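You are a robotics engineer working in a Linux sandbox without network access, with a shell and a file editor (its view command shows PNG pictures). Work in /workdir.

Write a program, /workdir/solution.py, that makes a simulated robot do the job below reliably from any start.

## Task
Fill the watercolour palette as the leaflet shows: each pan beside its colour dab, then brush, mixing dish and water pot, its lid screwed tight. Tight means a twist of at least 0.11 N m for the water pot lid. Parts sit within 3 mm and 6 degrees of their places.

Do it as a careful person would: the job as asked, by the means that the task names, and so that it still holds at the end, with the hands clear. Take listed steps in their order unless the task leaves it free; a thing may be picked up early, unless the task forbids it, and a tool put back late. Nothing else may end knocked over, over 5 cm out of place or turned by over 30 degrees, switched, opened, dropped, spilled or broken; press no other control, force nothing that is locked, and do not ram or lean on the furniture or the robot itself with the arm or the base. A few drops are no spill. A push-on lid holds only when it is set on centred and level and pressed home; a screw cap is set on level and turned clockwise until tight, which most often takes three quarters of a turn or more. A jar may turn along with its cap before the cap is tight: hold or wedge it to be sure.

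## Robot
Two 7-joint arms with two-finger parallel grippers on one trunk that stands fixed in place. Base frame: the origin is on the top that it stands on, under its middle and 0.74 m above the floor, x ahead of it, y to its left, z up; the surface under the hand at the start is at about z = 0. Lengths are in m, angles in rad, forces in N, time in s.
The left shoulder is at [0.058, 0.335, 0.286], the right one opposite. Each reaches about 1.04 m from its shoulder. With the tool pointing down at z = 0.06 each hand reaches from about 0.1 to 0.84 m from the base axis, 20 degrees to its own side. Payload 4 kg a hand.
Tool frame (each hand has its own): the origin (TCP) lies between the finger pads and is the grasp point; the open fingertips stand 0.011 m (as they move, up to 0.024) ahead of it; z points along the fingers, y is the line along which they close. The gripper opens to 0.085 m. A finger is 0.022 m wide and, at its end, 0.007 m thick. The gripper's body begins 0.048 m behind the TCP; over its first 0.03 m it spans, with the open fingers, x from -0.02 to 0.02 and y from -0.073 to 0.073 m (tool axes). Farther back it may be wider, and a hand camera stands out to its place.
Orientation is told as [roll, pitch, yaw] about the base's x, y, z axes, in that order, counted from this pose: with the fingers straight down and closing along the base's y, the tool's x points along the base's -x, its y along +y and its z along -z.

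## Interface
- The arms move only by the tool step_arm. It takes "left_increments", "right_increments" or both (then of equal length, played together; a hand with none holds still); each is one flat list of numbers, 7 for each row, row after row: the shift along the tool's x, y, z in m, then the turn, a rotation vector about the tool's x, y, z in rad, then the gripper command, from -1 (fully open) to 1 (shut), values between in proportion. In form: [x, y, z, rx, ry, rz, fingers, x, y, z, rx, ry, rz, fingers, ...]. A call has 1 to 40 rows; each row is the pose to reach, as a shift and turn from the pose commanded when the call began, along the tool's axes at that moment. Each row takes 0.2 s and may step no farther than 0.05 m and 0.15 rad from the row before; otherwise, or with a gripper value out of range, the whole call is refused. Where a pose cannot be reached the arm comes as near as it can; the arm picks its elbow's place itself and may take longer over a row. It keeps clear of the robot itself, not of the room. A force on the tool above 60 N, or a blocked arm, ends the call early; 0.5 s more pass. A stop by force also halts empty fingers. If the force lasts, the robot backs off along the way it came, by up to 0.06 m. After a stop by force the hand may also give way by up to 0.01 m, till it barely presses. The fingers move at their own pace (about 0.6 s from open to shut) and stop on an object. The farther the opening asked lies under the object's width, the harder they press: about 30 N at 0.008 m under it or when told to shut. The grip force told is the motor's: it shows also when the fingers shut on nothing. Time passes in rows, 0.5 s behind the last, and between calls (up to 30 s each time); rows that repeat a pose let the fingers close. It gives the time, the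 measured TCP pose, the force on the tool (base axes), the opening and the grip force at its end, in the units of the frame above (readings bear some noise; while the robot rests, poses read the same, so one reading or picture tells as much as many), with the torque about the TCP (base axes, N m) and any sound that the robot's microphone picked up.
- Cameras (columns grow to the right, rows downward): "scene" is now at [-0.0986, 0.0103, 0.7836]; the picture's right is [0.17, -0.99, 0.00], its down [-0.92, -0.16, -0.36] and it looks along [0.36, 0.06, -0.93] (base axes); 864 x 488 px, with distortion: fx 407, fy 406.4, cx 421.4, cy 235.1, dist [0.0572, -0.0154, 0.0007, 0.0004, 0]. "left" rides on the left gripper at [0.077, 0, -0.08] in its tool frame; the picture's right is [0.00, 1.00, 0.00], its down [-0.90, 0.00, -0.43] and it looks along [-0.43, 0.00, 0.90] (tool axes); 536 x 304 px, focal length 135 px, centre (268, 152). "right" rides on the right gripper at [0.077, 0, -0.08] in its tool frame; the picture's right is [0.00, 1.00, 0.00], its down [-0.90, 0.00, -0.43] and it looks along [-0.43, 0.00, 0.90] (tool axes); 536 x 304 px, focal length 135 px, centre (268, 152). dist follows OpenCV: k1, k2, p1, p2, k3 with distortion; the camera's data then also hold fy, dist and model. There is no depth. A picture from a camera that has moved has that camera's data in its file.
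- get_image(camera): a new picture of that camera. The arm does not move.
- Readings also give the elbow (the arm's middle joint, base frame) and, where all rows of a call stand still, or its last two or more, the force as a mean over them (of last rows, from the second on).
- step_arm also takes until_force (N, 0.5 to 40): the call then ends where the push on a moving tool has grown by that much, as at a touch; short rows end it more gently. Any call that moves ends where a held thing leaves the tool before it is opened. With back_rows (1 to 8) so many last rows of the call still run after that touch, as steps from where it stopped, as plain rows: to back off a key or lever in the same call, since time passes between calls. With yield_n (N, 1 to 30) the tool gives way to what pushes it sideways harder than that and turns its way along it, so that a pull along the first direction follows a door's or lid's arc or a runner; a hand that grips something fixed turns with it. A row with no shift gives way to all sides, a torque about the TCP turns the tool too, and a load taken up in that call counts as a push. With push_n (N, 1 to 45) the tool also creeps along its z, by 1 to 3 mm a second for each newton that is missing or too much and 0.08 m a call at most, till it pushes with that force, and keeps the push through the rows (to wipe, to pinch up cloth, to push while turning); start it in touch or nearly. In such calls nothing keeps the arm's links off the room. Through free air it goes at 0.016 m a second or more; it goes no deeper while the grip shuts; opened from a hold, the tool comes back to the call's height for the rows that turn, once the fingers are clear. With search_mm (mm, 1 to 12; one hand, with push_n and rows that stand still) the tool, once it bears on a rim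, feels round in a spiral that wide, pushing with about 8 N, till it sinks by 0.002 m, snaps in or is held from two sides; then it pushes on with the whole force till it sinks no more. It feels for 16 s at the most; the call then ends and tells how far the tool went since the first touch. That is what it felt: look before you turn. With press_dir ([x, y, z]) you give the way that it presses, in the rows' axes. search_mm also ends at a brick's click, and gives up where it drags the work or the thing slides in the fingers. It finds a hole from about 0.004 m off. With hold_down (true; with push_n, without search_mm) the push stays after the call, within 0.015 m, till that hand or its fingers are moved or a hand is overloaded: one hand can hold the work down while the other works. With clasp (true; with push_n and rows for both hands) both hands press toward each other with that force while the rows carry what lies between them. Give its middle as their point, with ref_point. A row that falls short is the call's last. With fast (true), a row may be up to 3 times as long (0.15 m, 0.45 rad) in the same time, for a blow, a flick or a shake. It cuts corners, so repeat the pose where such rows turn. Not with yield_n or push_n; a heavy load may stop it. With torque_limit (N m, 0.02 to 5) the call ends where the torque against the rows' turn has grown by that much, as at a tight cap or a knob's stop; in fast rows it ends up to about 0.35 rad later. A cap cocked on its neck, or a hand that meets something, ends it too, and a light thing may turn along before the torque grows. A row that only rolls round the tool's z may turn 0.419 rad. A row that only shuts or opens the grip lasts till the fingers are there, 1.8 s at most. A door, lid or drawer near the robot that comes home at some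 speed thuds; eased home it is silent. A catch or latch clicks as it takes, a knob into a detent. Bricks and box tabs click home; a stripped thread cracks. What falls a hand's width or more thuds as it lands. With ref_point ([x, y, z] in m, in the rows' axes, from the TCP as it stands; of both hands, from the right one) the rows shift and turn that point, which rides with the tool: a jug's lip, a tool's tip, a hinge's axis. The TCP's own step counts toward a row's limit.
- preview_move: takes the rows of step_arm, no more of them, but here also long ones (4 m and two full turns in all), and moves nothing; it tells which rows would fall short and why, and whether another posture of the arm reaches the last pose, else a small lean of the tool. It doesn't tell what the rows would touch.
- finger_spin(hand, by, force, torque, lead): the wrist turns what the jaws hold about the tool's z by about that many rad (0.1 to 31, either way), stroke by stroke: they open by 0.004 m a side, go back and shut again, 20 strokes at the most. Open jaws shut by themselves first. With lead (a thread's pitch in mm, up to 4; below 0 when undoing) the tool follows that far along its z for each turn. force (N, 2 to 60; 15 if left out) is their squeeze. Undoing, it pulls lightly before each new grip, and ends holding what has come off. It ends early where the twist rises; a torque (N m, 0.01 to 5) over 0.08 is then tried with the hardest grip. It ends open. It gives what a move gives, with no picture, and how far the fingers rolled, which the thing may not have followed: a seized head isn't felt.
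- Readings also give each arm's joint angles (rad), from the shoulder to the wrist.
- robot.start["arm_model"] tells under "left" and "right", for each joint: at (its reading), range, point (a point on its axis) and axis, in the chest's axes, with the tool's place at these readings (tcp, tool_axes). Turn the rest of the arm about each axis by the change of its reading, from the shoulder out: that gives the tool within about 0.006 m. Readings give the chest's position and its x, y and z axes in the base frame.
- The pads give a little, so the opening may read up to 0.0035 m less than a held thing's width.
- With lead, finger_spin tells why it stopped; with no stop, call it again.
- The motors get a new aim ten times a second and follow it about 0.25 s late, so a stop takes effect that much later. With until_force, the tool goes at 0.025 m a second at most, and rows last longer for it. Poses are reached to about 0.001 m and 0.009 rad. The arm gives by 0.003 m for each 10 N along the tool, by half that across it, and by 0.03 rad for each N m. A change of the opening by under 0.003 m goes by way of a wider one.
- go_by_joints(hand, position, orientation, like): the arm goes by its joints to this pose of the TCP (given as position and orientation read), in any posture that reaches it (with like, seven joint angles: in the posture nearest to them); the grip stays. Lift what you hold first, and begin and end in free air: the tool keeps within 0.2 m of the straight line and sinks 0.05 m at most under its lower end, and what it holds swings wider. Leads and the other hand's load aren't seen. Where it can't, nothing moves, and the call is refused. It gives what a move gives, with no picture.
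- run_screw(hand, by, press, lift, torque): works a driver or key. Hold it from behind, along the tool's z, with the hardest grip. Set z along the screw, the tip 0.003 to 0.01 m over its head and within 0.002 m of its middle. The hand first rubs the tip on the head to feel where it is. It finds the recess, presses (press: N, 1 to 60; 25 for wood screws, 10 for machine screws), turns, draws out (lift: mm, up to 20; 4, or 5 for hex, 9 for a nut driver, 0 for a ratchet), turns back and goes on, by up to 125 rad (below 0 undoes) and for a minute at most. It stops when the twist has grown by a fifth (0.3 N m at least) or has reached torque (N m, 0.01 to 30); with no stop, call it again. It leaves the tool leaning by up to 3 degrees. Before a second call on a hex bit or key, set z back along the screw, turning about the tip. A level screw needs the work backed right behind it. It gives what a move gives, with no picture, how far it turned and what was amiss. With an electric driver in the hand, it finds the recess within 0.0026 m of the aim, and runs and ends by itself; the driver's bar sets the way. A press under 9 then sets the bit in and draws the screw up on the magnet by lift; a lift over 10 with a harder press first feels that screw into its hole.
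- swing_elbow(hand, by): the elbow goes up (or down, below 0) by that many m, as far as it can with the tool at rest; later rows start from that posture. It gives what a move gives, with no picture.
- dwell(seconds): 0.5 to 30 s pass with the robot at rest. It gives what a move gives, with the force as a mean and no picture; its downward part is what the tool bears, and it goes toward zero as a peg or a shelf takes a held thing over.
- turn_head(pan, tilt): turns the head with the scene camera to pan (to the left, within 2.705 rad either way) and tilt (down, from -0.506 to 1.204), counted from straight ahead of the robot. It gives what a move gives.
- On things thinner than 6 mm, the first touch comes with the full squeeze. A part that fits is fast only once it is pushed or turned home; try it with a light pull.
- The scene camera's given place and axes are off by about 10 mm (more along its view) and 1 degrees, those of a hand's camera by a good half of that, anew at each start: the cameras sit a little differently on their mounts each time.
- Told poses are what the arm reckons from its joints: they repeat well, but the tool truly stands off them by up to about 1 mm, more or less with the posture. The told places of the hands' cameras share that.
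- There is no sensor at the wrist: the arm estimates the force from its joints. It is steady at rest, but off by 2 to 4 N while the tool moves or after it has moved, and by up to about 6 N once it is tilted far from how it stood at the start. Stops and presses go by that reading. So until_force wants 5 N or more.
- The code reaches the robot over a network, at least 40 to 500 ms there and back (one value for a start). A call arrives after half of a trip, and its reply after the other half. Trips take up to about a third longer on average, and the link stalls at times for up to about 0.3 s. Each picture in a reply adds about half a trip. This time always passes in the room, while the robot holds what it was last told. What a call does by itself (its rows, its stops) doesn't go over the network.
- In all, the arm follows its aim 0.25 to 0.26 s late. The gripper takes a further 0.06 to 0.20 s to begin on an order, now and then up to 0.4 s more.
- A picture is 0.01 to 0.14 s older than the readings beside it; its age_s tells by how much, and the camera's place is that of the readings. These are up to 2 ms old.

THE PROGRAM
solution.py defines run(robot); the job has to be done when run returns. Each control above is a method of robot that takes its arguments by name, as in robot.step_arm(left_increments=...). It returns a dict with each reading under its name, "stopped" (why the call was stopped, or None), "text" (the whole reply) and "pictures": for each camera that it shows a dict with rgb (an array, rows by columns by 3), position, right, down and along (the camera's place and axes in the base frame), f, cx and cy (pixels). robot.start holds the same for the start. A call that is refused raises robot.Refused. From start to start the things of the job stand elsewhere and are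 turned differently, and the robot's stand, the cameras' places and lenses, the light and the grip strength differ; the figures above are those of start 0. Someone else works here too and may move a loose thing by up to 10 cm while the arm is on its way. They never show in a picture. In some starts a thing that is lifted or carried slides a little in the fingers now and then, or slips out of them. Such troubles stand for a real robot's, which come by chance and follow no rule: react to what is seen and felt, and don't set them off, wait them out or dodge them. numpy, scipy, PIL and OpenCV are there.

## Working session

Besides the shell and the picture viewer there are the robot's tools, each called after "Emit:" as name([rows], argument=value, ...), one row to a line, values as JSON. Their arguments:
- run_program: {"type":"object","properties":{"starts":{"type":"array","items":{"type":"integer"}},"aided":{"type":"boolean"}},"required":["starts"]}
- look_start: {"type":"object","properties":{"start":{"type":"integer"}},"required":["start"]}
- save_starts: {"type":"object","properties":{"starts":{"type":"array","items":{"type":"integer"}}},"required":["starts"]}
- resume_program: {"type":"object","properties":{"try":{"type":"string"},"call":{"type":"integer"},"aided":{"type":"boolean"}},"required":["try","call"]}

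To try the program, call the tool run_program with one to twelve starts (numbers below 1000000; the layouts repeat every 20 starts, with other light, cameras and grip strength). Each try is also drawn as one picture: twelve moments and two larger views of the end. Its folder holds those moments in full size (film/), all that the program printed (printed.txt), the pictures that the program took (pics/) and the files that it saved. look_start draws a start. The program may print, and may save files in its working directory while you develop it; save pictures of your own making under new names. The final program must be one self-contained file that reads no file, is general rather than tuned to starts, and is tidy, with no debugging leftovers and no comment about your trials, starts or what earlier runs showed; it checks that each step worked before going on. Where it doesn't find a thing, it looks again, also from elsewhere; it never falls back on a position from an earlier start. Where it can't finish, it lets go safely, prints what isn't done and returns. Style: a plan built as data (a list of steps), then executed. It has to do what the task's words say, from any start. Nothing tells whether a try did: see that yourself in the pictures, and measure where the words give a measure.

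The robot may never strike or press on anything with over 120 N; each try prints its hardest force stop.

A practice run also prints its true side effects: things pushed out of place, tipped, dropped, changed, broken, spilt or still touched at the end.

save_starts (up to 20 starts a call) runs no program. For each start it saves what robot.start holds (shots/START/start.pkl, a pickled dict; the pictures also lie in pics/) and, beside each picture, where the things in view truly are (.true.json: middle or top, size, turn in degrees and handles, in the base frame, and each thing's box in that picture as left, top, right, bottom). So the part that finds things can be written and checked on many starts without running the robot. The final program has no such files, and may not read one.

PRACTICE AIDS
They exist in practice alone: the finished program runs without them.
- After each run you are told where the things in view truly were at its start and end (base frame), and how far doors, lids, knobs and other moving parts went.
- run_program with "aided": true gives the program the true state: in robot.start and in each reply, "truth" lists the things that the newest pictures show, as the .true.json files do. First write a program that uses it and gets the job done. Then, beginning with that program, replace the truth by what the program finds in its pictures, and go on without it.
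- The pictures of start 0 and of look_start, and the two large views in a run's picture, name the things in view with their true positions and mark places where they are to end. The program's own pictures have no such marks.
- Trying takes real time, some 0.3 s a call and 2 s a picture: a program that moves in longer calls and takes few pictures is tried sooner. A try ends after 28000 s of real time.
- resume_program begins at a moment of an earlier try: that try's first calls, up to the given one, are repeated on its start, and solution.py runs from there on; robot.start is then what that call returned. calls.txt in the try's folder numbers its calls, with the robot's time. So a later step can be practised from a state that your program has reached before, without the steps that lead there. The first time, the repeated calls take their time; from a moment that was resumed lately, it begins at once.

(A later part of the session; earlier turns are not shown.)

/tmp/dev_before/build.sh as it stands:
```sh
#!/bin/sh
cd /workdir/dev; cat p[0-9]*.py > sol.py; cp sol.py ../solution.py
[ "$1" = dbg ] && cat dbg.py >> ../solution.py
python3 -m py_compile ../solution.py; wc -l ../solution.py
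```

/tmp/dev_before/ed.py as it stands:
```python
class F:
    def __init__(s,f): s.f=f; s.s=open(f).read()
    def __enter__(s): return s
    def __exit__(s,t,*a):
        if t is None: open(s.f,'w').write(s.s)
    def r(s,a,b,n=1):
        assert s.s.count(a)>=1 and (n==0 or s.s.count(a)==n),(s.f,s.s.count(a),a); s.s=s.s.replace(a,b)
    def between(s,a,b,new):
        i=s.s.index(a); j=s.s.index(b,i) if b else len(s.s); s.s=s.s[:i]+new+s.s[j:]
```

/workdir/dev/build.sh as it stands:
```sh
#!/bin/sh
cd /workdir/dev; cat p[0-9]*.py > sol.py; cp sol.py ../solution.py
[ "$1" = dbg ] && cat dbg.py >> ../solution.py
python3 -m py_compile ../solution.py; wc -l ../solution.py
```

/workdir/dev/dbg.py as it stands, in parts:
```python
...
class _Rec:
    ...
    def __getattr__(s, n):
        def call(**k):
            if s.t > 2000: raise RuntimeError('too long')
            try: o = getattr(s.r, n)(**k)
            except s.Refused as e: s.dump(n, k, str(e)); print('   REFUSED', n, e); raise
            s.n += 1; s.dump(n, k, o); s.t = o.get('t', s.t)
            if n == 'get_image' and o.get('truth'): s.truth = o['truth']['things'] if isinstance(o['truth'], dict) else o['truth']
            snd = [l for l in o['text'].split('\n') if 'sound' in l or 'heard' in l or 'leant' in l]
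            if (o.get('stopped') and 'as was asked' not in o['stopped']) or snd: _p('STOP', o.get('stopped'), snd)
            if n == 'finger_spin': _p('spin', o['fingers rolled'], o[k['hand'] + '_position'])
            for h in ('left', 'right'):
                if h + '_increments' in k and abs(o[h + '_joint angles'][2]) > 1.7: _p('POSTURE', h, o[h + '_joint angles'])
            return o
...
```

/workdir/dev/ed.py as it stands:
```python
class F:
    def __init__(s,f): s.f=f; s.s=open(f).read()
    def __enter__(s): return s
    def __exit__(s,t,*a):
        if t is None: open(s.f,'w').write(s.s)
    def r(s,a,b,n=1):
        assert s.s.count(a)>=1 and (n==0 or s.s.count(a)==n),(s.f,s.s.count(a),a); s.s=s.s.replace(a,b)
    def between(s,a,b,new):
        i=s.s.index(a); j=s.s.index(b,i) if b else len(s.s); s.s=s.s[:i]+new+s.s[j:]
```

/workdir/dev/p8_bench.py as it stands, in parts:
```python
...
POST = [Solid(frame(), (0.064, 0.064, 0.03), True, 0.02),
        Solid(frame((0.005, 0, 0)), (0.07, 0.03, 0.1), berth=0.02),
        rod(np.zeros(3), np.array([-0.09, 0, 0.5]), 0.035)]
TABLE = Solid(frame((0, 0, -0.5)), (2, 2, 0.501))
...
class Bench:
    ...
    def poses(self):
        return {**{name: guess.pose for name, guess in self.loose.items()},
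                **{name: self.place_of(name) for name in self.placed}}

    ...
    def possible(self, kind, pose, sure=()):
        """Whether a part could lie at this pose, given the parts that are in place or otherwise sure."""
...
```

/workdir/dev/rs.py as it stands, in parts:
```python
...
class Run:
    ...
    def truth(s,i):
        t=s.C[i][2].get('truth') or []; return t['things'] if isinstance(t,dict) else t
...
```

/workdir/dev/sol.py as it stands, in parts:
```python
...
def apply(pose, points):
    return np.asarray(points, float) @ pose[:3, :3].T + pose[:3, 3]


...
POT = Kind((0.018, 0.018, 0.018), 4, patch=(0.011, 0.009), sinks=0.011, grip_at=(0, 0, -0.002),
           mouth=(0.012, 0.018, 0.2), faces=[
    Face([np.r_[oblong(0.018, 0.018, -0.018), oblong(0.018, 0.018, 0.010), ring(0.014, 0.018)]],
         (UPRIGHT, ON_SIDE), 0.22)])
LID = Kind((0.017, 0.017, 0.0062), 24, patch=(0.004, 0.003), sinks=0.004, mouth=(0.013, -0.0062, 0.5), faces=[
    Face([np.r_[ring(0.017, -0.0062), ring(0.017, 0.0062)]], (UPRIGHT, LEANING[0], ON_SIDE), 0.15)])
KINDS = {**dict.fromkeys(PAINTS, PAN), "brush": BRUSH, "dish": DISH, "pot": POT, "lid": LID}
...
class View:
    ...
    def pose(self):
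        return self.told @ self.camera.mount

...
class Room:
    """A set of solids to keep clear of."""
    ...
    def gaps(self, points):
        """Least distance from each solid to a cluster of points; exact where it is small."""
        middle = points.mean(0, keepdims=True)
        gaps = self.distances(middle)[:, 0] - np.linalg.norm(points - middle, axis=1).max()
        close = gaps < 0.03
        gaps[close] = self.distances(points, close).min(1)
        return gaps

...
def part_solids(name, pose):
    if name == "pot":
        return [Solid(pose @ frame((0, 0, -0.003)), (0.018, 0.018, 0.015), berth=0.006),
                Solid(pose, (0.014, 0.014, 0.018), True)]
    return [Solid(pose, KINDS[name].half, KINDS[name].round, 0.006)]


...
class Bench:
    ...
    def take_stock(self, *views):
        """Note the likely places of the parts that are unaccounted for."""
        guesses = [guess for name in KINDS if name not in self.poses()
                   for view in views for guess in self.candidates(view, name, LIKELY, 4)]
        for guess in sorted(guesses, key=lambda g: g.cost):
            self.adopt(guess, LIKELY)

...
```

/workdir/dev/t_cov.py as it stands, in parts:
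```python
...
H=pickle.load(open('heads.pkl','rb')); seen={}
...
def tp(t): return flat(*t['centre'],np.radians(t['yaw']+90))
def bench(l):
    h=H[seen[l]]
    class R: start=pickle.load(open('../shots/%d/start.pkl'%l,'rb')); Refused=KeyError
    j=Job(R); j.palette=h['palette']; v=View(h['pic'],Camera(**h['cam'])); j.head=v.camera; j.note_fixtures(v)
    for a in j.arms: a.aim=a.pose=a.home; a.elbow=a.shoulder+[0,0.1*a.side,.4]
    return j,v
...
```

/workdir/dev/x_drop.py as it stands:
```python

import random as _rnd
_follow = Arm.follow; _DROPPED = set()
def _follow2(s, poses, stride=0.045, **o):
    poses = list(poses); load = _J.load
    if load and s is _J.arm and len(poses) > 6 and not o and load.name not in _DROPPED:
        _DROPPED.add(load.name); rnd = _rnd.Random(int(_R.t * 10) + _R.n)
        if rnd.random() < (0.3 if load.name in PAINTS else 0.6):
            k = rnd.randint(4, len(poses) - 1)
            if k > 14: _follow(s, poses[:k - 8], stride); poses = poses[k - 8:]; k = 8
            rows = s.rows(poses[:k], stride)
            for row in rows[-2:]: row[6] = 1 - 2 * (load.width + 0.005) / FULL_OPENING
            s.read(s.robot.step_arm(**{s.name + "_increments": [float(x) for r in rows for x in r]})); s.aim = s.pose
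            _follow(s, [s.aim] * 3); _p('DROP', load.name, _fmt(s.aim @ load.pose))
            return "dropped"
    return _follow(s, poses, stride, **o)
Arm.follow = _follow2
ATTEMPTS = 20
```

```bash
cd /workdir/dev; (./py t_re.py 017_start57 017_start72 > /tmp/o1 &  ./py t_re.py 017_start59 017_start93 > /tmp/o2; wait); cat /tmp/o1 /tmp/o2 | cut -c1-220; cat > /tmp/s9.py <<'E'
from t_cov import *
import t_cov
bad=0; T=0
for n,h in H.items():
    l=int(n.split('start')[1])%20; t_cov.seen[l]=n
    j,v=bench(l); t0=time.time(); j.take_stock(v); T+=time.time()-t0; tr=t_col.truth(l)
    w=['%s%s'%(k,'?' if k not in j.loose else '!') for k in KINDS if k in tr and (k not in j.loose or np.linalg.norm(j.loose[k].pose[:2,3]-tr[k]['centre'][:2])>.03)]
    bad+=len(w)
    if w: print(n[-3:],*w,end='; ')
print(bad,T/len(H))
E
./py /tmp/s9.py
```

```text
017_start57 395 lid old [ 341.5 -126.7   51.1] y1 t4.5 c0.13 | new None | true ([0.342, -0.127, 0.053], 0)
017_start57 399 lid old [ 341.6 -126.8   51.5] y3 t3.3 c0.12 | new None | true ([0.342, -0.127, 0.053], 0)
017_start57 403 red old [341.4  -1.5  23.4] y-0 t0.7 c0.19 | new red[341.3  -1.5  23.4] y180 t0.7 c0.17 | true ([0.341, -0.002, 0.024], 0)
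017_start57 67 0.24s each
017_start72 314 teal old [228.   43.9  23.9] y1 t6.1 c0.28 | new teal[228.1  43.8  23.9] y1 t6.7 c0.24 | true ([0.229, 0.044, 0.024], 0)
017_start72 314 grey old [228.9 -71.3  23.9] y-180 t6.3 c0.00 | new grey[229.9 -51.3  26.6] y-179 t15.8 c0.18 | true ([0.229, -0.049, 0.024], 0)
017_start72 410 lid old [ 291.5 -126.8   52. ] y2 t5.3 c0.16 | new None | true ([0.292, -0.127, 0.053], 0)
017_start72 414 lid old [ 291.3 -126.8   52.3] y7 t2.6 c0.15 | new lid[ 262.5 -131.1   40.4] y86 t90.7 c0.50 | true ([0.292, -0.127, 0.053], 0)
017_start72 71 0.47s each
017_start59 479 lid old [341.4 -26.4  51.8] y3 t2.5 c0.22 | new None | true ([0.342, -0.027, 0.053], 0)
017_start59 483 lid old [341.3 -26.6  51.9] y-4 t0.9 c0.12 | new None | true ([0.342, -0.027, 0.053], 0)
017_start59 73 0.31s each
017_start93 309 yellow old [291.2  44.6  23.5] y1 t3.1 c0.20 | new yellow[291.2  43.8  24.8] y-180 t12.2 c0.14 | true ([0.291, 0.045, 0.024], 0)
017_start93 397 lid old [ 291.7 -127.8   51.3] y4 t3.9 c0.31 | new None | true ([0.292, -0.127, 0.053], 0)
017_start93 401 lid old [ 292.1 -128.    51.9] y2 t4.4 c0.24 | new None | true ([0.292, -0.127, 0.053], 0)
017_start93 67 0.54s each
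Still running in the background as job /tmp/bash_jobs.1000/d8a1c06c6efe (pid 8557).
```

```bash
cd /workdir/dev; sleep 100; cat /tmp/bash_jobs.1000/d8a1c06c6efe/stdout | tail -2; cat /tmp/bash_jobs.1000/d8a1c06c6efe/rc
```

```text
017_start93 401 lid old [ 292.1 -128.    51.9] y2 t4.4 c0.24 | new None | true ([0.292, -0.127, 0.053], 0)
017_start93 67 0.54s each
cat: /tmp/bash_jobs.1000/d8a1c06c6efe/rc: No such file or directory
```

```bash
cd /workdir/dev; cat > /tmp/e1.py <<'E'
from ed import F
with F('p8_bench.py') as f:
    f.r('''        parts = [s for name, at in self.poses().items() if name in (*self.placed, *sure) for s in part_solids(name, at)]
''','''        parts = [solid for name, at in self.poses().items() for solid in part_solids(name, at)
                 if name in (*self.placed, *sure) and {kind, KINDS[name]} != {POT, LID}]
''')
    f.r('Room([TABLE, *parts]).gaps(core)','Room(POST + parts).gaps(core)')
with F('p4_parts.py') as f:
    f.r('if possible(kind, g.pose)][:5]','if possible(kind, g.pose)][:4]')
E
./py /tmp/e1.py; sleep 120; cat /tmp/bash_jobs.1000/d8a1c06c6efe/stdout | tail -1
```

```text
t24 purple?; t25 ochre!; t26 red?; t28 ochre!; t29 orange! red? ochre?; t35 purple? brown?; t37 ochre!; t46 red? brown?; t49 ochre?; t54 ochre!; t42 ochre!; t44 orange! red? purple? ochre! brown!; t61 black!; t64 purple?; t73 black?; t55 purple? brown?; t57 ochre!; t62 ochre?; t74 red! ochre!; t84 purple?; t27 red?; t28 ochre!; t29 red? ochre!; 34 9.529216349124908
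```

```bash
cd /workdir/dev; cat > /tmp/e1.py <<'E'
from ed import F
with F('p8_bench.py') as f:
    f.r('''                and Room(POST + self.fixtures).gaps(core[:1]).min() > -0.003
                and Room(POST + parts).gaps(core).min() > -0.004)''','''                and Room(POST + self.fixtures + parts).gaps(core).min() > -0.004)''')
E
./py /tmp/e1.py; ./build.sh; mkdir -p /tmp/old; cat old18/p*.py > /tmp/old/sol.py; sed 's/j.take_stock(v)/j.take_stock(v,LIKELY)/' /tmp/s9.py > /tmp/old/s9.py; (./py /tmp/old/s9.py > /tmp/o3 2>&1 &) ; cat > /tmp/s10.py <<'E'
from t_cov import *
import t_cov
W=[]
for n,h in H.items():
    l=int(n.split('start')[1])%20; t_cov.seen[l]=n
    j,v=bench(l)
    for k,t in t_col.truth(l).items():
        if k in KINDS:
            core=apply(tp(t),np.concatenate([s*KINDS[k].corners for s in (0,.3,.6)])); W.append((round(Room(POST+j.fixtures).gaps(core).min()*1000),n,k,t['centre']))
for w in sorted(W)[:10]: print(w)
E
./py /tmp/s10.py; ./py t_re.py 017_start57:395,399 017_start93:397,401 | cut -c1-200
```

```text
2024 ../solution.py
(16, '013_start35', 'brown', [0.1, -0.007, 0.006])
(16, '017_start55', 'brown', [0.1, -0.007, 0.006])
(20, '013_start37', 'green', [0.539, 0.225, 0.006])
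(22, '017_start57', 'green', [0.539, 0.225, 0.006])
(24, '011_start33', 'green', [0.411, 0.141, 0.01])
(24, '013_start46', 'yellow', [0.446, 0.397, 0.012])
(24, '017_start93', 'blue', [0.261, -0.494, 0.006])
(25, '016_start53', 'green', [0.411, 0.141, 0.01])
(27, '018_start26', 'yellow', [0.446, 0.397, 0.012])
(29, '016_start73', 'green', [0.411, 0.141, 0.01])
017_start57 395 lid old [ 341.5 -126.7   51.1] y1 t4.5 c0.13 | new lid[ 341.5 -126.7   51.1] y1 t4.5 c0.13 | true ([0.342, -0.127, 0.053], 0)
017_start57 399 dish old [ 278.  -126.8   24.9] y-6 t0.5 c0.13 | new dish[ 278.  -126.8   24.9] y-6 t0.5 c0.13 | true ([0.278, -0.127, 0.026], 0)
017_start57 399 lid old [ 341.6 -126.8   51.5] y3 t3.3 c0.12 | new lid[ 341.6 -126.8   51.5] y3 t3.3 c0.12 | true ([0.342, -0.127, 0.053], 0)
017_start57 3 0.05s each
017_start93 397 lid old [ 291.7 -127.8   51.3] y4 t3.9 c0.31 | new lid[ 291.7 -127.8   51.3] y4 t3.9 c0.31 | true ([0.292, -0.127, 0.053], 0)
017_start93 401 dish old [ 228.1 -128.    25.1] y2 t0.4 c0.19 | new dish[ 228.1 -128.    25.1] y2 t0.4 c0.19 | true ([0.228, -0.128, 0.026], 0)
017_start93 401 lid old [ 292.1 -128.    51.9] y2 t4.4 c0.24 | new lid[ 292.1 -128.    51.9] y2 t4.4 c0.24 | true ([0.292, -0.127, 0.053], 0)
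017_start93 3 0.85s each
```

```bash
cd /workdir/dev; sed -i 's/for row in rows\[-2:\]/for row in rows[-4:]/; s/k = rnd.randint(4, len(poses) - 1)/k = rnd.randint(5, len(poses))/' x_drop.py; ./build.sh dbg; sed -i 's/if s.t > 2000/if s.t > 2400/' ../solution.py; cat x_drop.py >> ../solution.py; python3 -m py_compile ../solution.py; python3 -m pyflakes sol.py 2>&1 | head; sleep 200; cat /tmp/o3
```

```text
2104 ../solution.py
python3.13: No module named pyflakes
```

Emit:
run_program(starts=[25,26,30,38,32,36,35,93], aided=true)

```text
start 25: the program ran to its end; ended at 903 s after 461 calls; force stops 0; side effects: none; picture: runs/019_start25/film.png
truly, at the start (base frame, m): paint pan middle [0.388, 0.433, 0.012], turned 46.0 degrees; paint pan middle [0.21, 0.25, 0.006], turned -168.0 degrees; paint pan middle [0.141, -0.081, 0.006], turned 134.0 degrees; paint pan middle [0.305, 0.399, 0.012], turned -59.0 degrees; paint pan middle [0.079, -0.108, 0.006], turned 159.0 degrees; paint pan middle [0.274, 0.324, 0.012], turned 78.0 degrees; paint pan middle [0.444, 0.361, 0.012], turned -134.0 degrees; paint pan middle [0.254, 0.377, 0.012], turned -134.0 degrees; paint pan middle [0.193, -0.123, 0.009], turned 139.0 degrees; paint pan middle [0.323, 0.518, 0.012], turned -60.0 degrees; paint pan middle [0.433, 0.476, 0.012], turned -73.0 degrees; pocket brush middle [0.413, -0.135, 0.018], turned -90.0 degrees; square water pot middle [0.282, -0.059, 0.024], turned 33.0 degrees; mixing dish middle [0.29, -0.293, 0.008], turned -113.0 degrees; water pot lid middle [0.301, -0.147, 0.012], turned -46.0 degrees; paint parts board middle [0.33, 0.425, 0.005], turned -90.0 degrees
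truly, at the end (base frame, m): paint pan middle [0.341, 0.245, 0.024], turned -90.0 degrees; paint pan middle [0.341, 0.221, 0.024], turned 90.0 degrees; paint pan middle [0.341, 0.199, 0.024], turned 90.0 degrees; paint pan middle [0.341, 0.175, 0.024], turned -90.0 degrees; paint pan middle [0.341, 0.152, 0.024], turned -90.0 degrees; paint pan middle [0.341, 0.128, 0.024], turned 89.0 degrees; paint pan middle [0.279, 0.245, 0.024], turned -90.0 degrees; paint pan middle [0.279, 0.221, 0.024], turned -90.0 degrees; paint pan middle [0.279, 0.199, 0.024], turned 90.0 degrees; paint pan middle [0.279, 0.175, 0.024], turned 90.0 degrees; paint pan middle [0.279, 0.152, 0.024], turned -90.0 degrees; paint pan middle [0.279, 0.129, 0.024], turned -90.0 degrees; pocket brush middle [0.311, 0.178, 0.03], turned -90.0 degrees; square water pot middle [0.342, 0.073, 0.036], turned -89.0 degrees; mixing dish middle [0.278, 0.072, 0.026], turned -66.0 degrees; water pot lid middle [0.342, 0.073, 0.053], turned 158.0 degrees
                                                                                                                                                                                                                                                                                                                                                                                                                                                                                                                                                                                                                                                                                                                                                                                                                                                                                                                                                                                                                                                                                                                                                                                                                                                                                                                                                                                                                    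                                                                                                                                                                                                                                                                                                                                                                                                                                                                                                                                                                                                                                                                                                                                                                                                                                                                                                                                                                                                                                                                                                                                         
calls 461 sim 902.8 real 1270 cpu 127

start 26: the program ran to its end; ended at 2402 s after 981 calls; force stops 0; side effects: none; picture: runs/019_start26/film.png
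truly, at the start (base frame, m): paint pan middle [0.446, 0.397, 0.012], turned -162.0 degrees; paint pan middle [0.164, 0.288, 0.006], turned -29.0 degrees; paint pan middle [0.177, -0.022, 0.006], turned -174.0 degrees; paint pan middle [0.34, 0.429, 0.012], turned 30.0 degrees; paint pan middle [0.271, -0.287, 0.006], turned -76.0 degrees; paint pan middle [0.32, 0.31, 0.012], turned 92.0 degrees; paint pan middle [0.389, 0.313, 0.012], turned -174.0 degrees; paint pan middle [0.153, 0.419, 0.006], turned 80.0 degrees; paint pan middle [0.18, -0.118, 0.006], turned -94.0 degrees; paint pan middle [0.283, 0.475, 0.012], turned 117.0 degrees; paint pan middle [0.387, 0.47, 0.012], turned -174.0 degrees; pocket brush middle [0.416, -0.125, 0.018], turned -89.0 degrees; square water pot middle [0.355, -0.027, 0.024], turned -113.0 degrees; mixing dish middle [0.408, -0.3, 0.008], turned 64.0 degrees; water pot lid middle [0.307, -0.142, 0.012], turned -162.0 degrees; paint parts board middle [0.333, -0.116, 0.01], turned -89.0 degrees
truly, at the end (base frame, m): paint pan middle [0.341, 0.245, 0.024], turned 90.0 degrees; paint pan middle [0.341, 0.222, 0.024], turned -90.0 degrees; paint pan middle [0.341, 0.193, 0.027], turned -94.0 degrees; paint pan middle [0.34, 0.429, 0.012], turned 30.0 degrees; paint pan middle [0.271, -0.287, 0.006], turned -76.0 degrees; paint pan middle [0.32, 0.31, 0.012], turned 92.0 degrees; paint pan middle [0.389, 0.313, 0.012], turned -174.0 degrees; paint pan middle [0.17, 0.15, 0.006], turned -90.0 degrees; paint pan middle [0.18, -0.118, 0.006], turned -94.0 degrees; paint pan middle [0.283, 0.476, 0.012], turned 117.0 degrees; paint pan middle [0.387, 0.47, 0.012], turned -174.0 degrees; pocket brush middle [0.416, -0.125,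 0.018], turned -89.0 degrees; square water pot middle [0.355, -0.027, 0.024], turned -113.0 degrees; mixing dish middle [0.408, -0.3, 0.008], turned 64.0 degrees; water pot lid middle [0.307, -0.142, 0.012], turned -162.0 degrees; watercolour palette middle [0.31, 0.15, 0.016], turned -90.0 degrees
                                                                                                                                                                                                                                                                                                                                                                                                                                                                                                                                                                                                                                                                                                                                                                                                                                                                                                                                                                                                                                                                                                                                                                                                                                                                                                                                                                                                                                                                                                                                                                                                                                                                                                                                                                                                                                                                                                                                                                                                                                                                                                                                                                                   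                                                                                                                                                                                                                                                                                                                                                                         
calls 981 sim 2401.7 real 2934 cpu 458

start 30: the program ran to its end; ended at 1126 s after 577 calls; force stops 0; side effects: none; picture: runs/019_start30/film.png
truly, at the start (base frame, m): paint pan middle [0.402, 0.285, 0.012], turned 176.0 degrees; paint pan middle [0.127, 0.238, 0.006], turned 94.0 degrees; paint pan middle [0.149, -0.095, 0.006], turned -11.0 degrees; paint pan middle [0.327, 0.295, 0.012], turned 90.0 degrees; paint pan middle [0.275, 0.465, 0.006], turned 72.0 degrees; paint pan middle [0.152, -0.349, 0.006], turned 141.0 degrees; paint pan middle [0.292, 0.227, 0.012], turned 108.0 degrees; paint pan middle [0.368, 0.234, 0.012], turned -160.0 degrees; paint pan middle [0.212, 0.305, 0.012], turned -75.0 degrees; paint pan middle [0.242, -0.181, 0.012], turned -179.0 degrees; paint pan middle [0.355, 0.386, 0.012], turned -81.0 degrees; paint pan middle [0.463, 0.406, 0.006], turned -167.0 degrees; pocket brush middle [0.413, -0.235, 0.018], turned -90.0 degrees; square water pot middle [0.333, -0.15, 0.024], turned -90.0 degrees; mixing dish middle [0.264, -0.305, 0.014], turned 41.0 degrees; water pot lid middle [0.339, -0.207, 0.012], turned 171.0 degrees
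truly, at the end (base frame, m): paint pan middle [0.341, 0.144, 0.024], turned -90.0 degrees; paint pan middle [0.341, 0.122, 0.024], turned 90.0 degrees; paint pan middle [0.341, 0.098, 0.024], turned -90.0 degrees; paint pan middle [0.341, 0.074, 0.024], turned 90.0 degrees; paint pan middle [0.341, 0.051, 0.024], turned 90.0 degrees; paint pan middle [0.34, 0.029, 0.024], turned 89.0 degrees; paint pan middle [0.279, 0.144, 0.024], turned 90.0 degrees; paint pan middle [0.279, 0.121, 0.024], turned 90.0 degrees; paint pan middle [0.278, 0.098, 0.024], turned -90.0 degrees; paint pan middle [0.278, 0.075, 0.024], turned 90.0 degrees; paint pan middle [0.278, 0.051, 0.024], turned -90.0 degrees; paint pan middle [0.279, 0.028, 0.024], turned 89.0 degrees; pocket brush middle [0.309, 0.077, 0.03], turned -90.0 degrees; square water pot middle [0.341, -0.027, 0.036], turned -89.0 degrees; mixing dish middle [0.278, -0.027, 0.026], turned 54.0 degrees; water pot lid middle [0.341, -0.027, 0.053], turned 8.0 degrees
                                                                                                                                                                                                                                                                                                                                                                                                                                                                                                                                                                                                                                                                                                                                                                                                                                                                                                                                                                                                                                                                                                                                                                                                                                                                                                                                                                                                                        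                                                                                                                                                                                                                                                                                                                                                                                                                                                                                                                                                                                                                                                                                                                                                                                                                                                                                                                                                                                                                                                                                                                                    
calls 577 sim 1126.3 real 1560 cpu 149

start 38: the program ran to its end; ended at 900 s after 507 calls; force stops 0; side effects: none; picture: runs/019_start38/film.png
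truly, at the start (base frame, m): paint pan middle [0.408, 0.225, 0.012], turned -93.0 degrees; paint pan middle [0.116, 0.09, 0.006], turned -150.0 degrees; paint pan middle [0.191, -0.097, 0.006], turned 105.0 degrees; paint pan middle [0.299, 0.242, 0.012], turned -176.0 degrees; paint pan middle [0.128, 0.23, 0.006], turned 102.0 degrees; paint pan middle [0.233, -0.423, 0.012], turned 101.0 degrees; paint pan middle [0.316, 0.167, 0.012], turned -121.0 degrees; paint pan middle [0.373, 0.147, 0.012], turned -86.0 degrees; paint pan middle [0.239, 0.187, 0.012], turned 161.0 degrees; paint pan middle [0.146, -0.206, 0.006], turned -156.0 degrees; paint pan middle [0.33, 0.297, 0.012], turned -95.0 degrees; paint pan middle [0.363, 0.258, 0.012], turned 106.0 degrees; pocket brush middle [0.43, -0.371, 0.018], turned -95.0 degrees; square water pot middle [0.288, -0.265, 0.024], turned 43.0 degrees; mixing dish middle [0.346, -0.426, 0.014], turned -95.0 degrees; water pot lid middle [0.28, -0.32, 0.012], turned 103.0 degrees
truly, at the end (base frame, m): paint pan middle [0.342, 0.044, 0.024], turned -90.0 degrees; paint pan middle [0.341, 0.022, 0.024], turned 90.0 degrees; paint pan middle [0.341, -0.002, 0.024], turned 90.0 degrees; paint pan middle [0.341, -0.025, 0.024], turned 90.0 degrees; paint pan middle [0.341, -0.048, 0.024], turned 90.0 degrees; paint pan middle [0.341, -0.072, 0.024], turned -90.0 degrees; paint pan middle [0.279, 0.044, 0.024], turned -90.0 degrees; paint pan middle [0.279, 0.021, 0.024], turned -90.0 degrees; paint pan middle [0.279, -0.002, 0.024], turned 90.0 degrees; paint pan middle [0.279, -0.025, 0.024], turned 89.0 degrees; paint pan middle [0.279, -0.048, 0.024], turned 90.0 degrees; paint pan middle [0.279, -0.071, 0.024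], turned 90.0 degrees; pocket brush middle [0.31, -0.022, 0.03], turned -90.0 degrees; square water pot middle [0.342, -0.127, 0.036], turned 1.0 degrees; mixing dish middle [0.278, -0.128, 0.026], turned -38.0 degrees; water pot lid middle [0.342, -0.127, 0.053], turned -55.0 degrees
                                                                                                                                                                                                                                                                                                                                                                                                                                                                                                                                                                                                                                                                                                                                                                                                                                                                                                                                                                                                                                                                                                                                                                                                                                                                                                                                                                                                                                                                                                                                                                                                                                                                                                                                                                                                                                                                                                                                                                                                                                                                                                                                                                                                 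                                                                                                                                                                                                                                                                                                                                                            
calls 507 sim 900.4 real 1313 cpu 139

start 32: the program ran to its end; ended at 1135 s after 536 calls; force stops 0; side effects: none; picture: runs/019_start32/film.png
truly, at the start (base frame, m): paint pan middle [0.348, 0.192, 0.012], turned 82.0 degrees; paint pan middle [0.08, 0.178, 0.006], turned 74.0 degrees; paint pan middle [0.162, -0.259, 0.01], turned 48.0 degrees; paint pan middle [0.298, 0.219, 0.012], turned 95.0 degrees; paint pan middle [0.199, 0.332, 0.012], turned 78.0 degrees; paint pan middle [0.228, -0.426, 0.012], turned -166.0 degrees; paint pan middle [0.264, 0.177, 0.012], turned 126.0 degrees; paint pan middle [0.372, 0.133, 0.012], turned 70.0 degrees; paint pan middle [0.099, 0.248, 0.006], turned -79.0 degrees; paint pan middle [0.222, -0.369, 0.012], turned 120.0 degrees; paint pan middle [0.303, 0.269, 0.012], turned 65.0 degrees; paint pan middle [0.463, 0.222, 0.006], turned -106.0 degrees; pocket brush middle [0.369, -0.357, 0.018], turned -94.0 degrees; square water pot middle [0.296, -0.267, 0.024], turned -94.0 degrees; mixing dish middle [0.285, -0.413, 0.014], turned -94.0 degrees; water pot lid middle [0.291, -0.339, 0.012], turned -94.0 degrees
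truly, at the end (base frame, m): paint pan middle [0.293, 0.045, 0.024], turned 89.0 degrees; paint pan middle [0.293, 0.021, 0.024], turned 89.0 degrees; paint pan middle [0.292, -0.002, 0.024], turned 90.0 degrees; paint pan middle [0.291, -0.025, 0.024], turned 89.0 degrees; paint pan middle [0.292, -0.049, 0.024], turned 89.0 degrees; paint pan middle [0.291, -0.071, 0.024], turned -91.0 degrees; paint pan middle [0.231, 0.045, 0.024], turned 89.0 degrees; paint pan middle [0.23, 0.022, 0.024], turned 89.0 degrees; paint pan middle [0.23, -0.001, 0.024], turned -91.0 degrees; paint pan middle [0.229, -0.024, 0.024], turned 89.0 degrees; paint pan middle [0.229, -0.048, 0.024], turned 89.0 degrees; paint pan middle [0.229, -0.07, 0.024], turned -92.0 degrees; pocket brush middle [0.261, -0.022, 0.03], turned -91.0 degrees; square water pot middle [0.291, -0.127, 0.036], turned -90.0 degrees; mixing dish middle [0.228, -0.126, 0.026], turned 78.0 degrees; water pot lid middle [0.291, -0.127, 0.053], turned 118.0 degrees
                                                                                                                                                                                                                                                                                                                                                                                                                                                                                                                                                                                                                                                                                                                                                                                                                                                                                                                                                                                                                                                                                                                                                                                                                                                                                                                                                                                                                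                                                                                                                                                                                                                                                                                                                                                                                                                                                                                                                                                                                                                                                                                                                                                                                                                                                                                                                                                                                                                                                                                                                                            
calls 536 sim 1134.4 real 1545 cpu 168

start 36: the program ran to its end; ended at 1234 s after 612 calls; force stops 0; side effects: none; picture: runs/019_start36/film.png
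truly, at the start (base frame, m): paint pan middle [0.46, 0.229, 0.01], turned -32.0 degrees; paint pan middle [0.205, 0.183, 0.011], turned 135.0 degrees; paint pan middle [0.165, -0.259, 0.006], turned -53.0 degrees; paint pan middle [0.349, 0.271, 0.012], turned 173.0 degrees; paint pan middle [0.266, 0.377, 0.012], turned 135.0 degrees; paint pan middle [0.283, -0.461, 0.006], turned 19.0 degrees; paint pan middle [0.36, 0.189, 0.012], turned -171.0 degrees; paint pan middle [0.429, 0.106, 0.006], turned -6.0 degrees; paint pan middle [0.202, 0.23, 0.01], turned 158.0 degrees; paint pan middle [0.235, -0.286, 0.012], turned -42.0 degrees; paint pan middle [0.321, 0.364, 0.012], turned 25.0 degrees; paint pan middle [0.415, 0.303, 0.012], turned -25.0 degrees; pocket brush middle [0.413, -0.285, 0.018], turned -90.0 degrees; square water pot middle [0.306, -0.201, 0.024], turned -65.0 degrees; mixing dish middle [0.322, -0.344, 0.014], turned 44.0 degrees; water pot lid middle [0.35, -0.259, 0.012], turned 164.0 degrees
truly, at the end (base frame, m): paint pan middle [0.34, 0.094, 0.024], turned -89.0 degrees; paint pan middle [0.34, 0.071, 0.024], turned 90.0 degrees; paint pan middle [0.34, 0.049, 0.024], turned -89.0 degrees; paint pan middle [0.34, 0.025, 0.024], turned -89.0 degrees; paint pan middle [0.341, 0.002, 0.024], turned 90.0 degrees; paint pan middle [0.34, -0.021, 0.024], turned 90.0 degrees; paint pan middle [0.277, 0.095, 0.024], turned -90.0 degrees; paint pan middle [0.277, 0.071, 0.024], turned 91.0 degrees; paint pan middle [0.277, 0.048, 0.024], turned 90.0 degrees; paint pan middle [0.278, 0.025, 0.024], turned 91.0 degrees; paint pan middle [0.278, 0.002, 0.024], turned -90.0 degrees; paint pan middle [0.278, -0.022, 0.024], turned -90.0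 degrees; pocket brush middle [0.309, 0.028, 0.03], turned -90.0 degrees; square water pot middle [0.341, -0.077, 0.036], turned -89.0 degrees; mixing dish middle [0.278, -0.078, 0.026], turned 101.0 degrees; water pot lid middle [0.341, -0.077, 0.053], turned 8.0 degrees
                                                                                                                                                                                                                                                                                                                                                                                                                                                                                                                                                                                                                                                                                                                                                                                                                                                                                                                                                                                                                                                                                                                                                                                                                                                                                                                                                                                                                                                                                                                                                                                                                                                                                                                                                                                                                                                                                                                                                                                                                                                                                                                                                                                                               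                                                                                                                                                                                                                                                                                                                                             
calls 612 sim 1233.7 real 1733 cpu 207

start 35: the program ran to its end; ended at 1858 s after 612 calls; force stops 0; side effects: none; picture: runs/019_start35/film.png
truly, at the start (base frame, m): paint pan middle [0.463, 0.416, 0.01], turned -138.0 degrees; paint pan middle [0.195, 0.364, 0.009], turned 144.0 degrees; paint pan middle [0.208, -0.031, 0.006], turned -125.0 degrees; paint pan middle [0.359, 0.442, 0.012], turned 169.0 degrees; paint pan middle [0.23, 0.512, 0.012], turned 88.0 degrees; paint pan middle [0.1, -0.168, 0.006], turned 102.0 degrees; paint pan middle [0.327, 0.385, 0.012], turned 90.0 degrees; paint pan middle [0.466, 0.326, 0.01], turned -47.0 degrees; paint pan middle [0.214, 0.425, 0.012], turned 55.0 degrees; paint pan middle [0.1, -0.007, 0.006], turned -92.0 degrees; paint pan middle [0.328, 0.525, 0.012], turned -49.0 degrees; paint pan middle [0.445, 0.525, 0.012], turned 118.0 degrees; pocket brush middle [0.457, -0.132, 0.018], turned -91.0 degrees; square water pot middle [0.393, -0.06, 0.024], turned -73.0 degrees; mixing dish middle [0.412, -0.313, 0.008], turned 116.0 degrees; water pot lid middle [0.357, -0.148, 0.012], turned -53.0 degrees
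truly, at the end (base frame, m): paint pan middle [0.341, 0.245, 0.024], turned 90.0 degrees; paint pan middle [0.341, 0.221, 0.024], turned 90.0 degrees; paint pan middle [0.341, 0.198, 0.024], turned -90.0 degrees; paint pan middle [0.341, 0.175, 0.024], turned 90.0 degrees; paint pan middle [0.341, 0.151, 0.024], turned 90.0 degrees; paint pan middle [0.341, 0.129, 0.024], turned 90.0 degrees; paint pan middle [0.279, 0.244, 0.024], turned -90.0 degrees; paint pan middle [0.279, 0.221, 0.024], turned -89.0 degrees; paint pan middle [0.279, 0.198, 0.024], turned -90.0 degrees; paint pan middle [0.279, 0.175, 0.024], turned -90.0 degrees; paint pan middle [0.279, 0.152, 0.024], turned -91.0 degrees; paint pan middle [0.279, 0.129, 0.024], turned -90.0 degrees; pocket brush middle [0.391, 0.036, 0.01], turned -93.0 degrees; square water pot middle [0.393, -0.06, 0.024], turned -73.0 degrees; mixing dish middle [0.412, -0.313, 0.008], turned 116.0 degrees; water pot lid middle [0.357, -0.148, 0.012], turned -53.0 degrees
                                                                                                                                                                                                                                                                                                                                                                                                                                                                                                                                                                                                                                                                                                                                                                                                                                                                                                                                                                                                                                                                                                                                                                                                                                                                                                                                                                                                                  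                                                                                                                                                                                                                                                                                                                                                                                                                                                                                                                                                                                                                                                                                                                                                                                                                                                                                                                                                                                                                                                                                                                                          
calls 612 sim 1857.3 real 2782 cpu 832

start 93: the program ran to its end; ended at 1108 s after 549 calls; force stops 0; side effects: none; picture: runs/019_start93/film.png
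truly, at the start (base frame, m): paint pan middle [0.332, 0.2, 0.012], turned -138.0 degrees; paint pan middle [0.154, 0.116, 0.011], turned 85.0 degrees; paint pan middle [0.178, -0.268, 0.012], turned 148.0 degrees; paint pan middle [0.28, 0.225, 0.012], turned -81.0 degrees; paint pan middle [0.172, 0.266, 0.012], turned -126.0 degrees; paint pan middle [0.261, -0.494, 0.006], turned -131.0 degrees; paint pan middle [0.28, 0.153, 0.012], turned -99.0 degrees; paint pan middle [0.411, 0.141, 0.01], turned 64.0 degrees; paint pan middle [0.146, 0.212, 0.006], turned -15.0 degrees; paint pan middle [0.233, -0.319, 0.012], turned -119.0 degrees; paint pan middle [0.307, 0.271, 0.012], turned 20.0 degrees; paint pan middle [0.529, 0.255, 0.006], turned 131.0 degrees; pocket brush middle [0.363, -0.335, 0.018], turned -90.0 degrees; square water pot middle [0.283, -0.25, 0.024], turned -90.0 degrees; mixing dish middle [0.258, -0.412, 0.014], turned 126.0 degrees; water pot lid middle [0.283, -0.322, 0.012], turned -90.0 degrees
truly, at the end (base frame, m): paint pan middle [0.291, 0.044, 0.024], turned -90.0 degrees; paint pan middle [0.291, 0.022, 0.024], turned 90.0 degrees; paint pan middle [0.291, -0.002, 0.024], turned -90.0 degrees; paint pan middle [0.291, -0.025, 0.024], turned -90.0 degrees; paint pan middle [0.291, -0.048, 0.024], turned -89.0 degrees; paint pan middle [0.291, -0.072, 0.024], turned -89.0 degrees; paint pan middle [0.229, 0.045, 0.024], turned -90.0 degrees; paint pan middle [0.229, 0.021, 0.024], turned 90.0 degrees; paint pan middle [0.229, -0.002, 0.024], turned -90.0 degrees; paint pan middle [0.229, -0.025, 0.024], turned -90.0 degrees; paint pan middle [0.229, -0.048, 0.024], turned 90.0 degrees; paint pan middle [0.229, -0.072, 0.024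], turned 90.0 degrees; pocket brush middle [0.36, -0.317, 0.021], turned -95.0 degrees; square water pot middle [0.284, -0.249, 0.024], turned -90.0 degrees; mixing dish middle [0.258, -0.411, 0.014], turned 126.0 degrees; water pot lid middle [0.284, -0.321, 0.012], turned -90.0 degrees
                                                                                                                                                                                                                                                                                                                                                                                                                                                                                                                                                                                                                                                                                                                                                                                                                                                                                                                                                                                                                                                                                                                                                                                                                                                                                                                                                                                                                                                                                                                                                                                                                                                                                                                                                                                                                                                                                                                                                                                                                                                                                                                                                                                              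                                                                                                                                                                                                                                                                                                                                                              
calls 549 sim 1107.8 real 1504 cpu 197
```

```bash
cd /workdir; cat /tmp/o3; grep -c DROP runs/019_*/printed.txt | tr '\n' ' '; for a in 26:red:14 35:brush:16 93:brush:22; do IFS=: read s n c <<< $a; echo "== $s"; awk "/DROP $n/{f=1} f" runs/019_start$s/printed.txt | grep -v "stock .*  MISSING" | cut -c1-130 | head -$c; done
```

```text
t24 purple?; t26 red?; t28 yellow? ochre!; t29 orange! red? ochre?; t35 purple? brown?; t37 ochre!; t46 red?; t49 ochre?; t44 orange! red? purple? ochre! brown!; t61 black!; t64 purple?; t73 black?; t55 purple? brown?; t57 ochre!; t62 ochre?; t74 red! ochre!; t84 purple?; t27 red?; t28 ochre!; t29 red? ochre!; 31 8.558642057577769
runs/019_start25/printed.txt:5 runs/019_start26/printed.txt:3 runs/019_start30/printed.txt:7 runs/019_start32/printed.txt:7 runs/019_start35/printed.txt:4 runs/019_start36/printed.txt:7 runs/019_start38/printed.txt:5 runs/019_start93/printed.txt:4 == 26
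  [163 377s] DROP red [341.6 198.3  49.6] y0 t0.3
put red: dropped
  [168 384s] measure red NONE at [293.6 131.5  24. ] y0 t0.0| err [-47.4 -61.5  -3. ] y4 true t163
put red: it is not where it was thought to be
  [171 392s] stock 0.5s red(240,43)5.5 MISSING
  [176 407s] measure red NONE at [240.   43.5  32.9] y-100 t90.3| err [ 60.  161.5  26.9] y-6 true t0
  [188 432s] measure red NONE at [340.4 196.2  24.1] y174 t178.2| err [-0.6  3.2 -2.9] y-2 true t163
  [192 442s] measure red NONE at [265.5 227.9  27.9] y-89 t89.0| err [-75.5   5.9   3.9] y1 true t0
  [196 452s] measure red NONE at [303.4 171.6  27.9] y86 t90.2| err [-37.6 -21.4   0.9] y0 true t163
  [200 463s] measure red NONE at [290.6 205.2  27.3] y3 t90.2| err [-50.4  12.2   0.3] y7 true t163
  [204 473s] measure red NONE at [285.4 134.1  24.1] y-81 t178.0| err [-55.6 -58.9  -2.9] y13 true t163
  [208 481s] measure red NONE at [285.5 156.   24.3] y-130 t179.0| err [-55.5 -37.   -2.7] y-36 true t163
  [212 489s] measure red NONE at [349.6  78.2  23.9] y99 t179.8| err [   8.6 -114.8   -3.1] y13 true t163
  [216 500s] measure red NONE at [497.  208.   15.1] y-17 t89.5| err [ 108.  -105.     3.1] y-23 true t0
== 35
  [441 845s] DROP brush [340.2 114.5  60.5] y-1 t0.2
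put brush: dropped
  [446 852s] measure brush [391.   36.1  10. ] y-3 t7.6 c0.22  | err [-0.   0.1  0. ] y0 true t104
put brush: there is no room to grip it
  [455 910s] measure brush [390.8  36.1  11.2] y-3 t7.4 c0.38  | err [-0.2  0.1  1.2] y0 true t104
put brush: there is no room to grip it
  [464 968s] measure brush [390.9  36.1  11.2] y-2 t8.0 c0.30  | err [-0.1  0.1  1.2] y1 true t104
put brush: there is no room to grip it
  [473 1026s] measure brush [391.1  36.   11.2] y-3 t7.4 c0.32  | err [0.1 0.  1.2] y0 true t104
put brush: there is no room to grip it
  [482 1081s] measure brush [390.9  35.9  11.4] y-2 t8.5 c0.26  | err [-0.1 -0.1  1.4] y1 true t104
put brush: there is no room to grip it
  [491 1138s] measure brush [390.8  36.2  10.9] y-3 t8.0 c0.29  | err [-0.2  0.2  0.9] y0 true t104
put brush: there is no room to grip it
  [500 1195s] measure brush [390.8  36.3  11.8] y-3 t8.3 c0.28  | err [-0.2  0.3  1.8] y0 true t104
put brush: there is no room to grip it
== 93
  [377 723s] DROP brush [ 353.3 -233.9   61.5] y0 t0.2
put brush: dropped
  [381 729s] measure brush [ 361.  -319.2   20.8] y-6 t5.3 c0.14  | err [ 0.  -1.2 -0.2] y-0 true t96
  [381 729s] plan brush right w9 lean20/15 play14 c0.3/1.5  0.3s
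put brush: the fingers did not close on it
  [386 739s] plan brush right w9 lean5/0 play14 c0.0/1.8  0.3s
  [390 745s] measure brush [ 361.  -319.2   20.9] y-6 t5.5 c0.16  | err [-0.  -1.2 -0.1] y-0 true t96
  [390 745s] plan brush right w9 lean5/0 play14 c0.0/1.8  0.3s
put brush: the fingers did not close on it
  [395 755s] plan brush right w9 lean10/15 play14 c0.3/2.0  0.4s
  [399 761s] measure brush [ 361.1 -318.7   21.4] y-6 t5.6 c0.15  | err [ 0.1 -0.7  0.4] y-0 true t96
  [399 761s] plan brush right w9 lean9/15 play14 c0.3/1.9  0.3s
put brush: the fingers did not close on it
  [404 770s] plan brush right w9 lean36/30 play14 c0.9/2.5  0.8s
  [408 777s] measure brush [ 361.  -318.9   21.1] y-6 t5.6 c0.18  | err [-0.  -0.9  0.1] y1 true t99
  [408 777s] measure lid [ 283.8 -323.4   12.3] y59 t4.7 c0.06  | err [-0.2 -1.4  0.3] y-31 true t0
  [408 777s] plan brush right w9 lean36/30 play14 c0.9/2.4  0.7s
put brush: the fingers did not close on it
  [413 788s] plan brush right w9 lean21/15 play14 c0.3/2.5  0.5s
  [417 795s] measure brush [ 361.  -319.2   21.2] y-6 t5.6 c0.21  | err [ 0.  -1.2  0.2] y1 true t99
  [417 795s] measure lid [ 283.4 -323.7   11.8] y115 t4.9 c0.03  | err [-0.6 -1.7 -0.2] y25 true t0
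  [417 795s] plan brush right w9 lean21/15 play14 c0.3/2.5  0.4s
```

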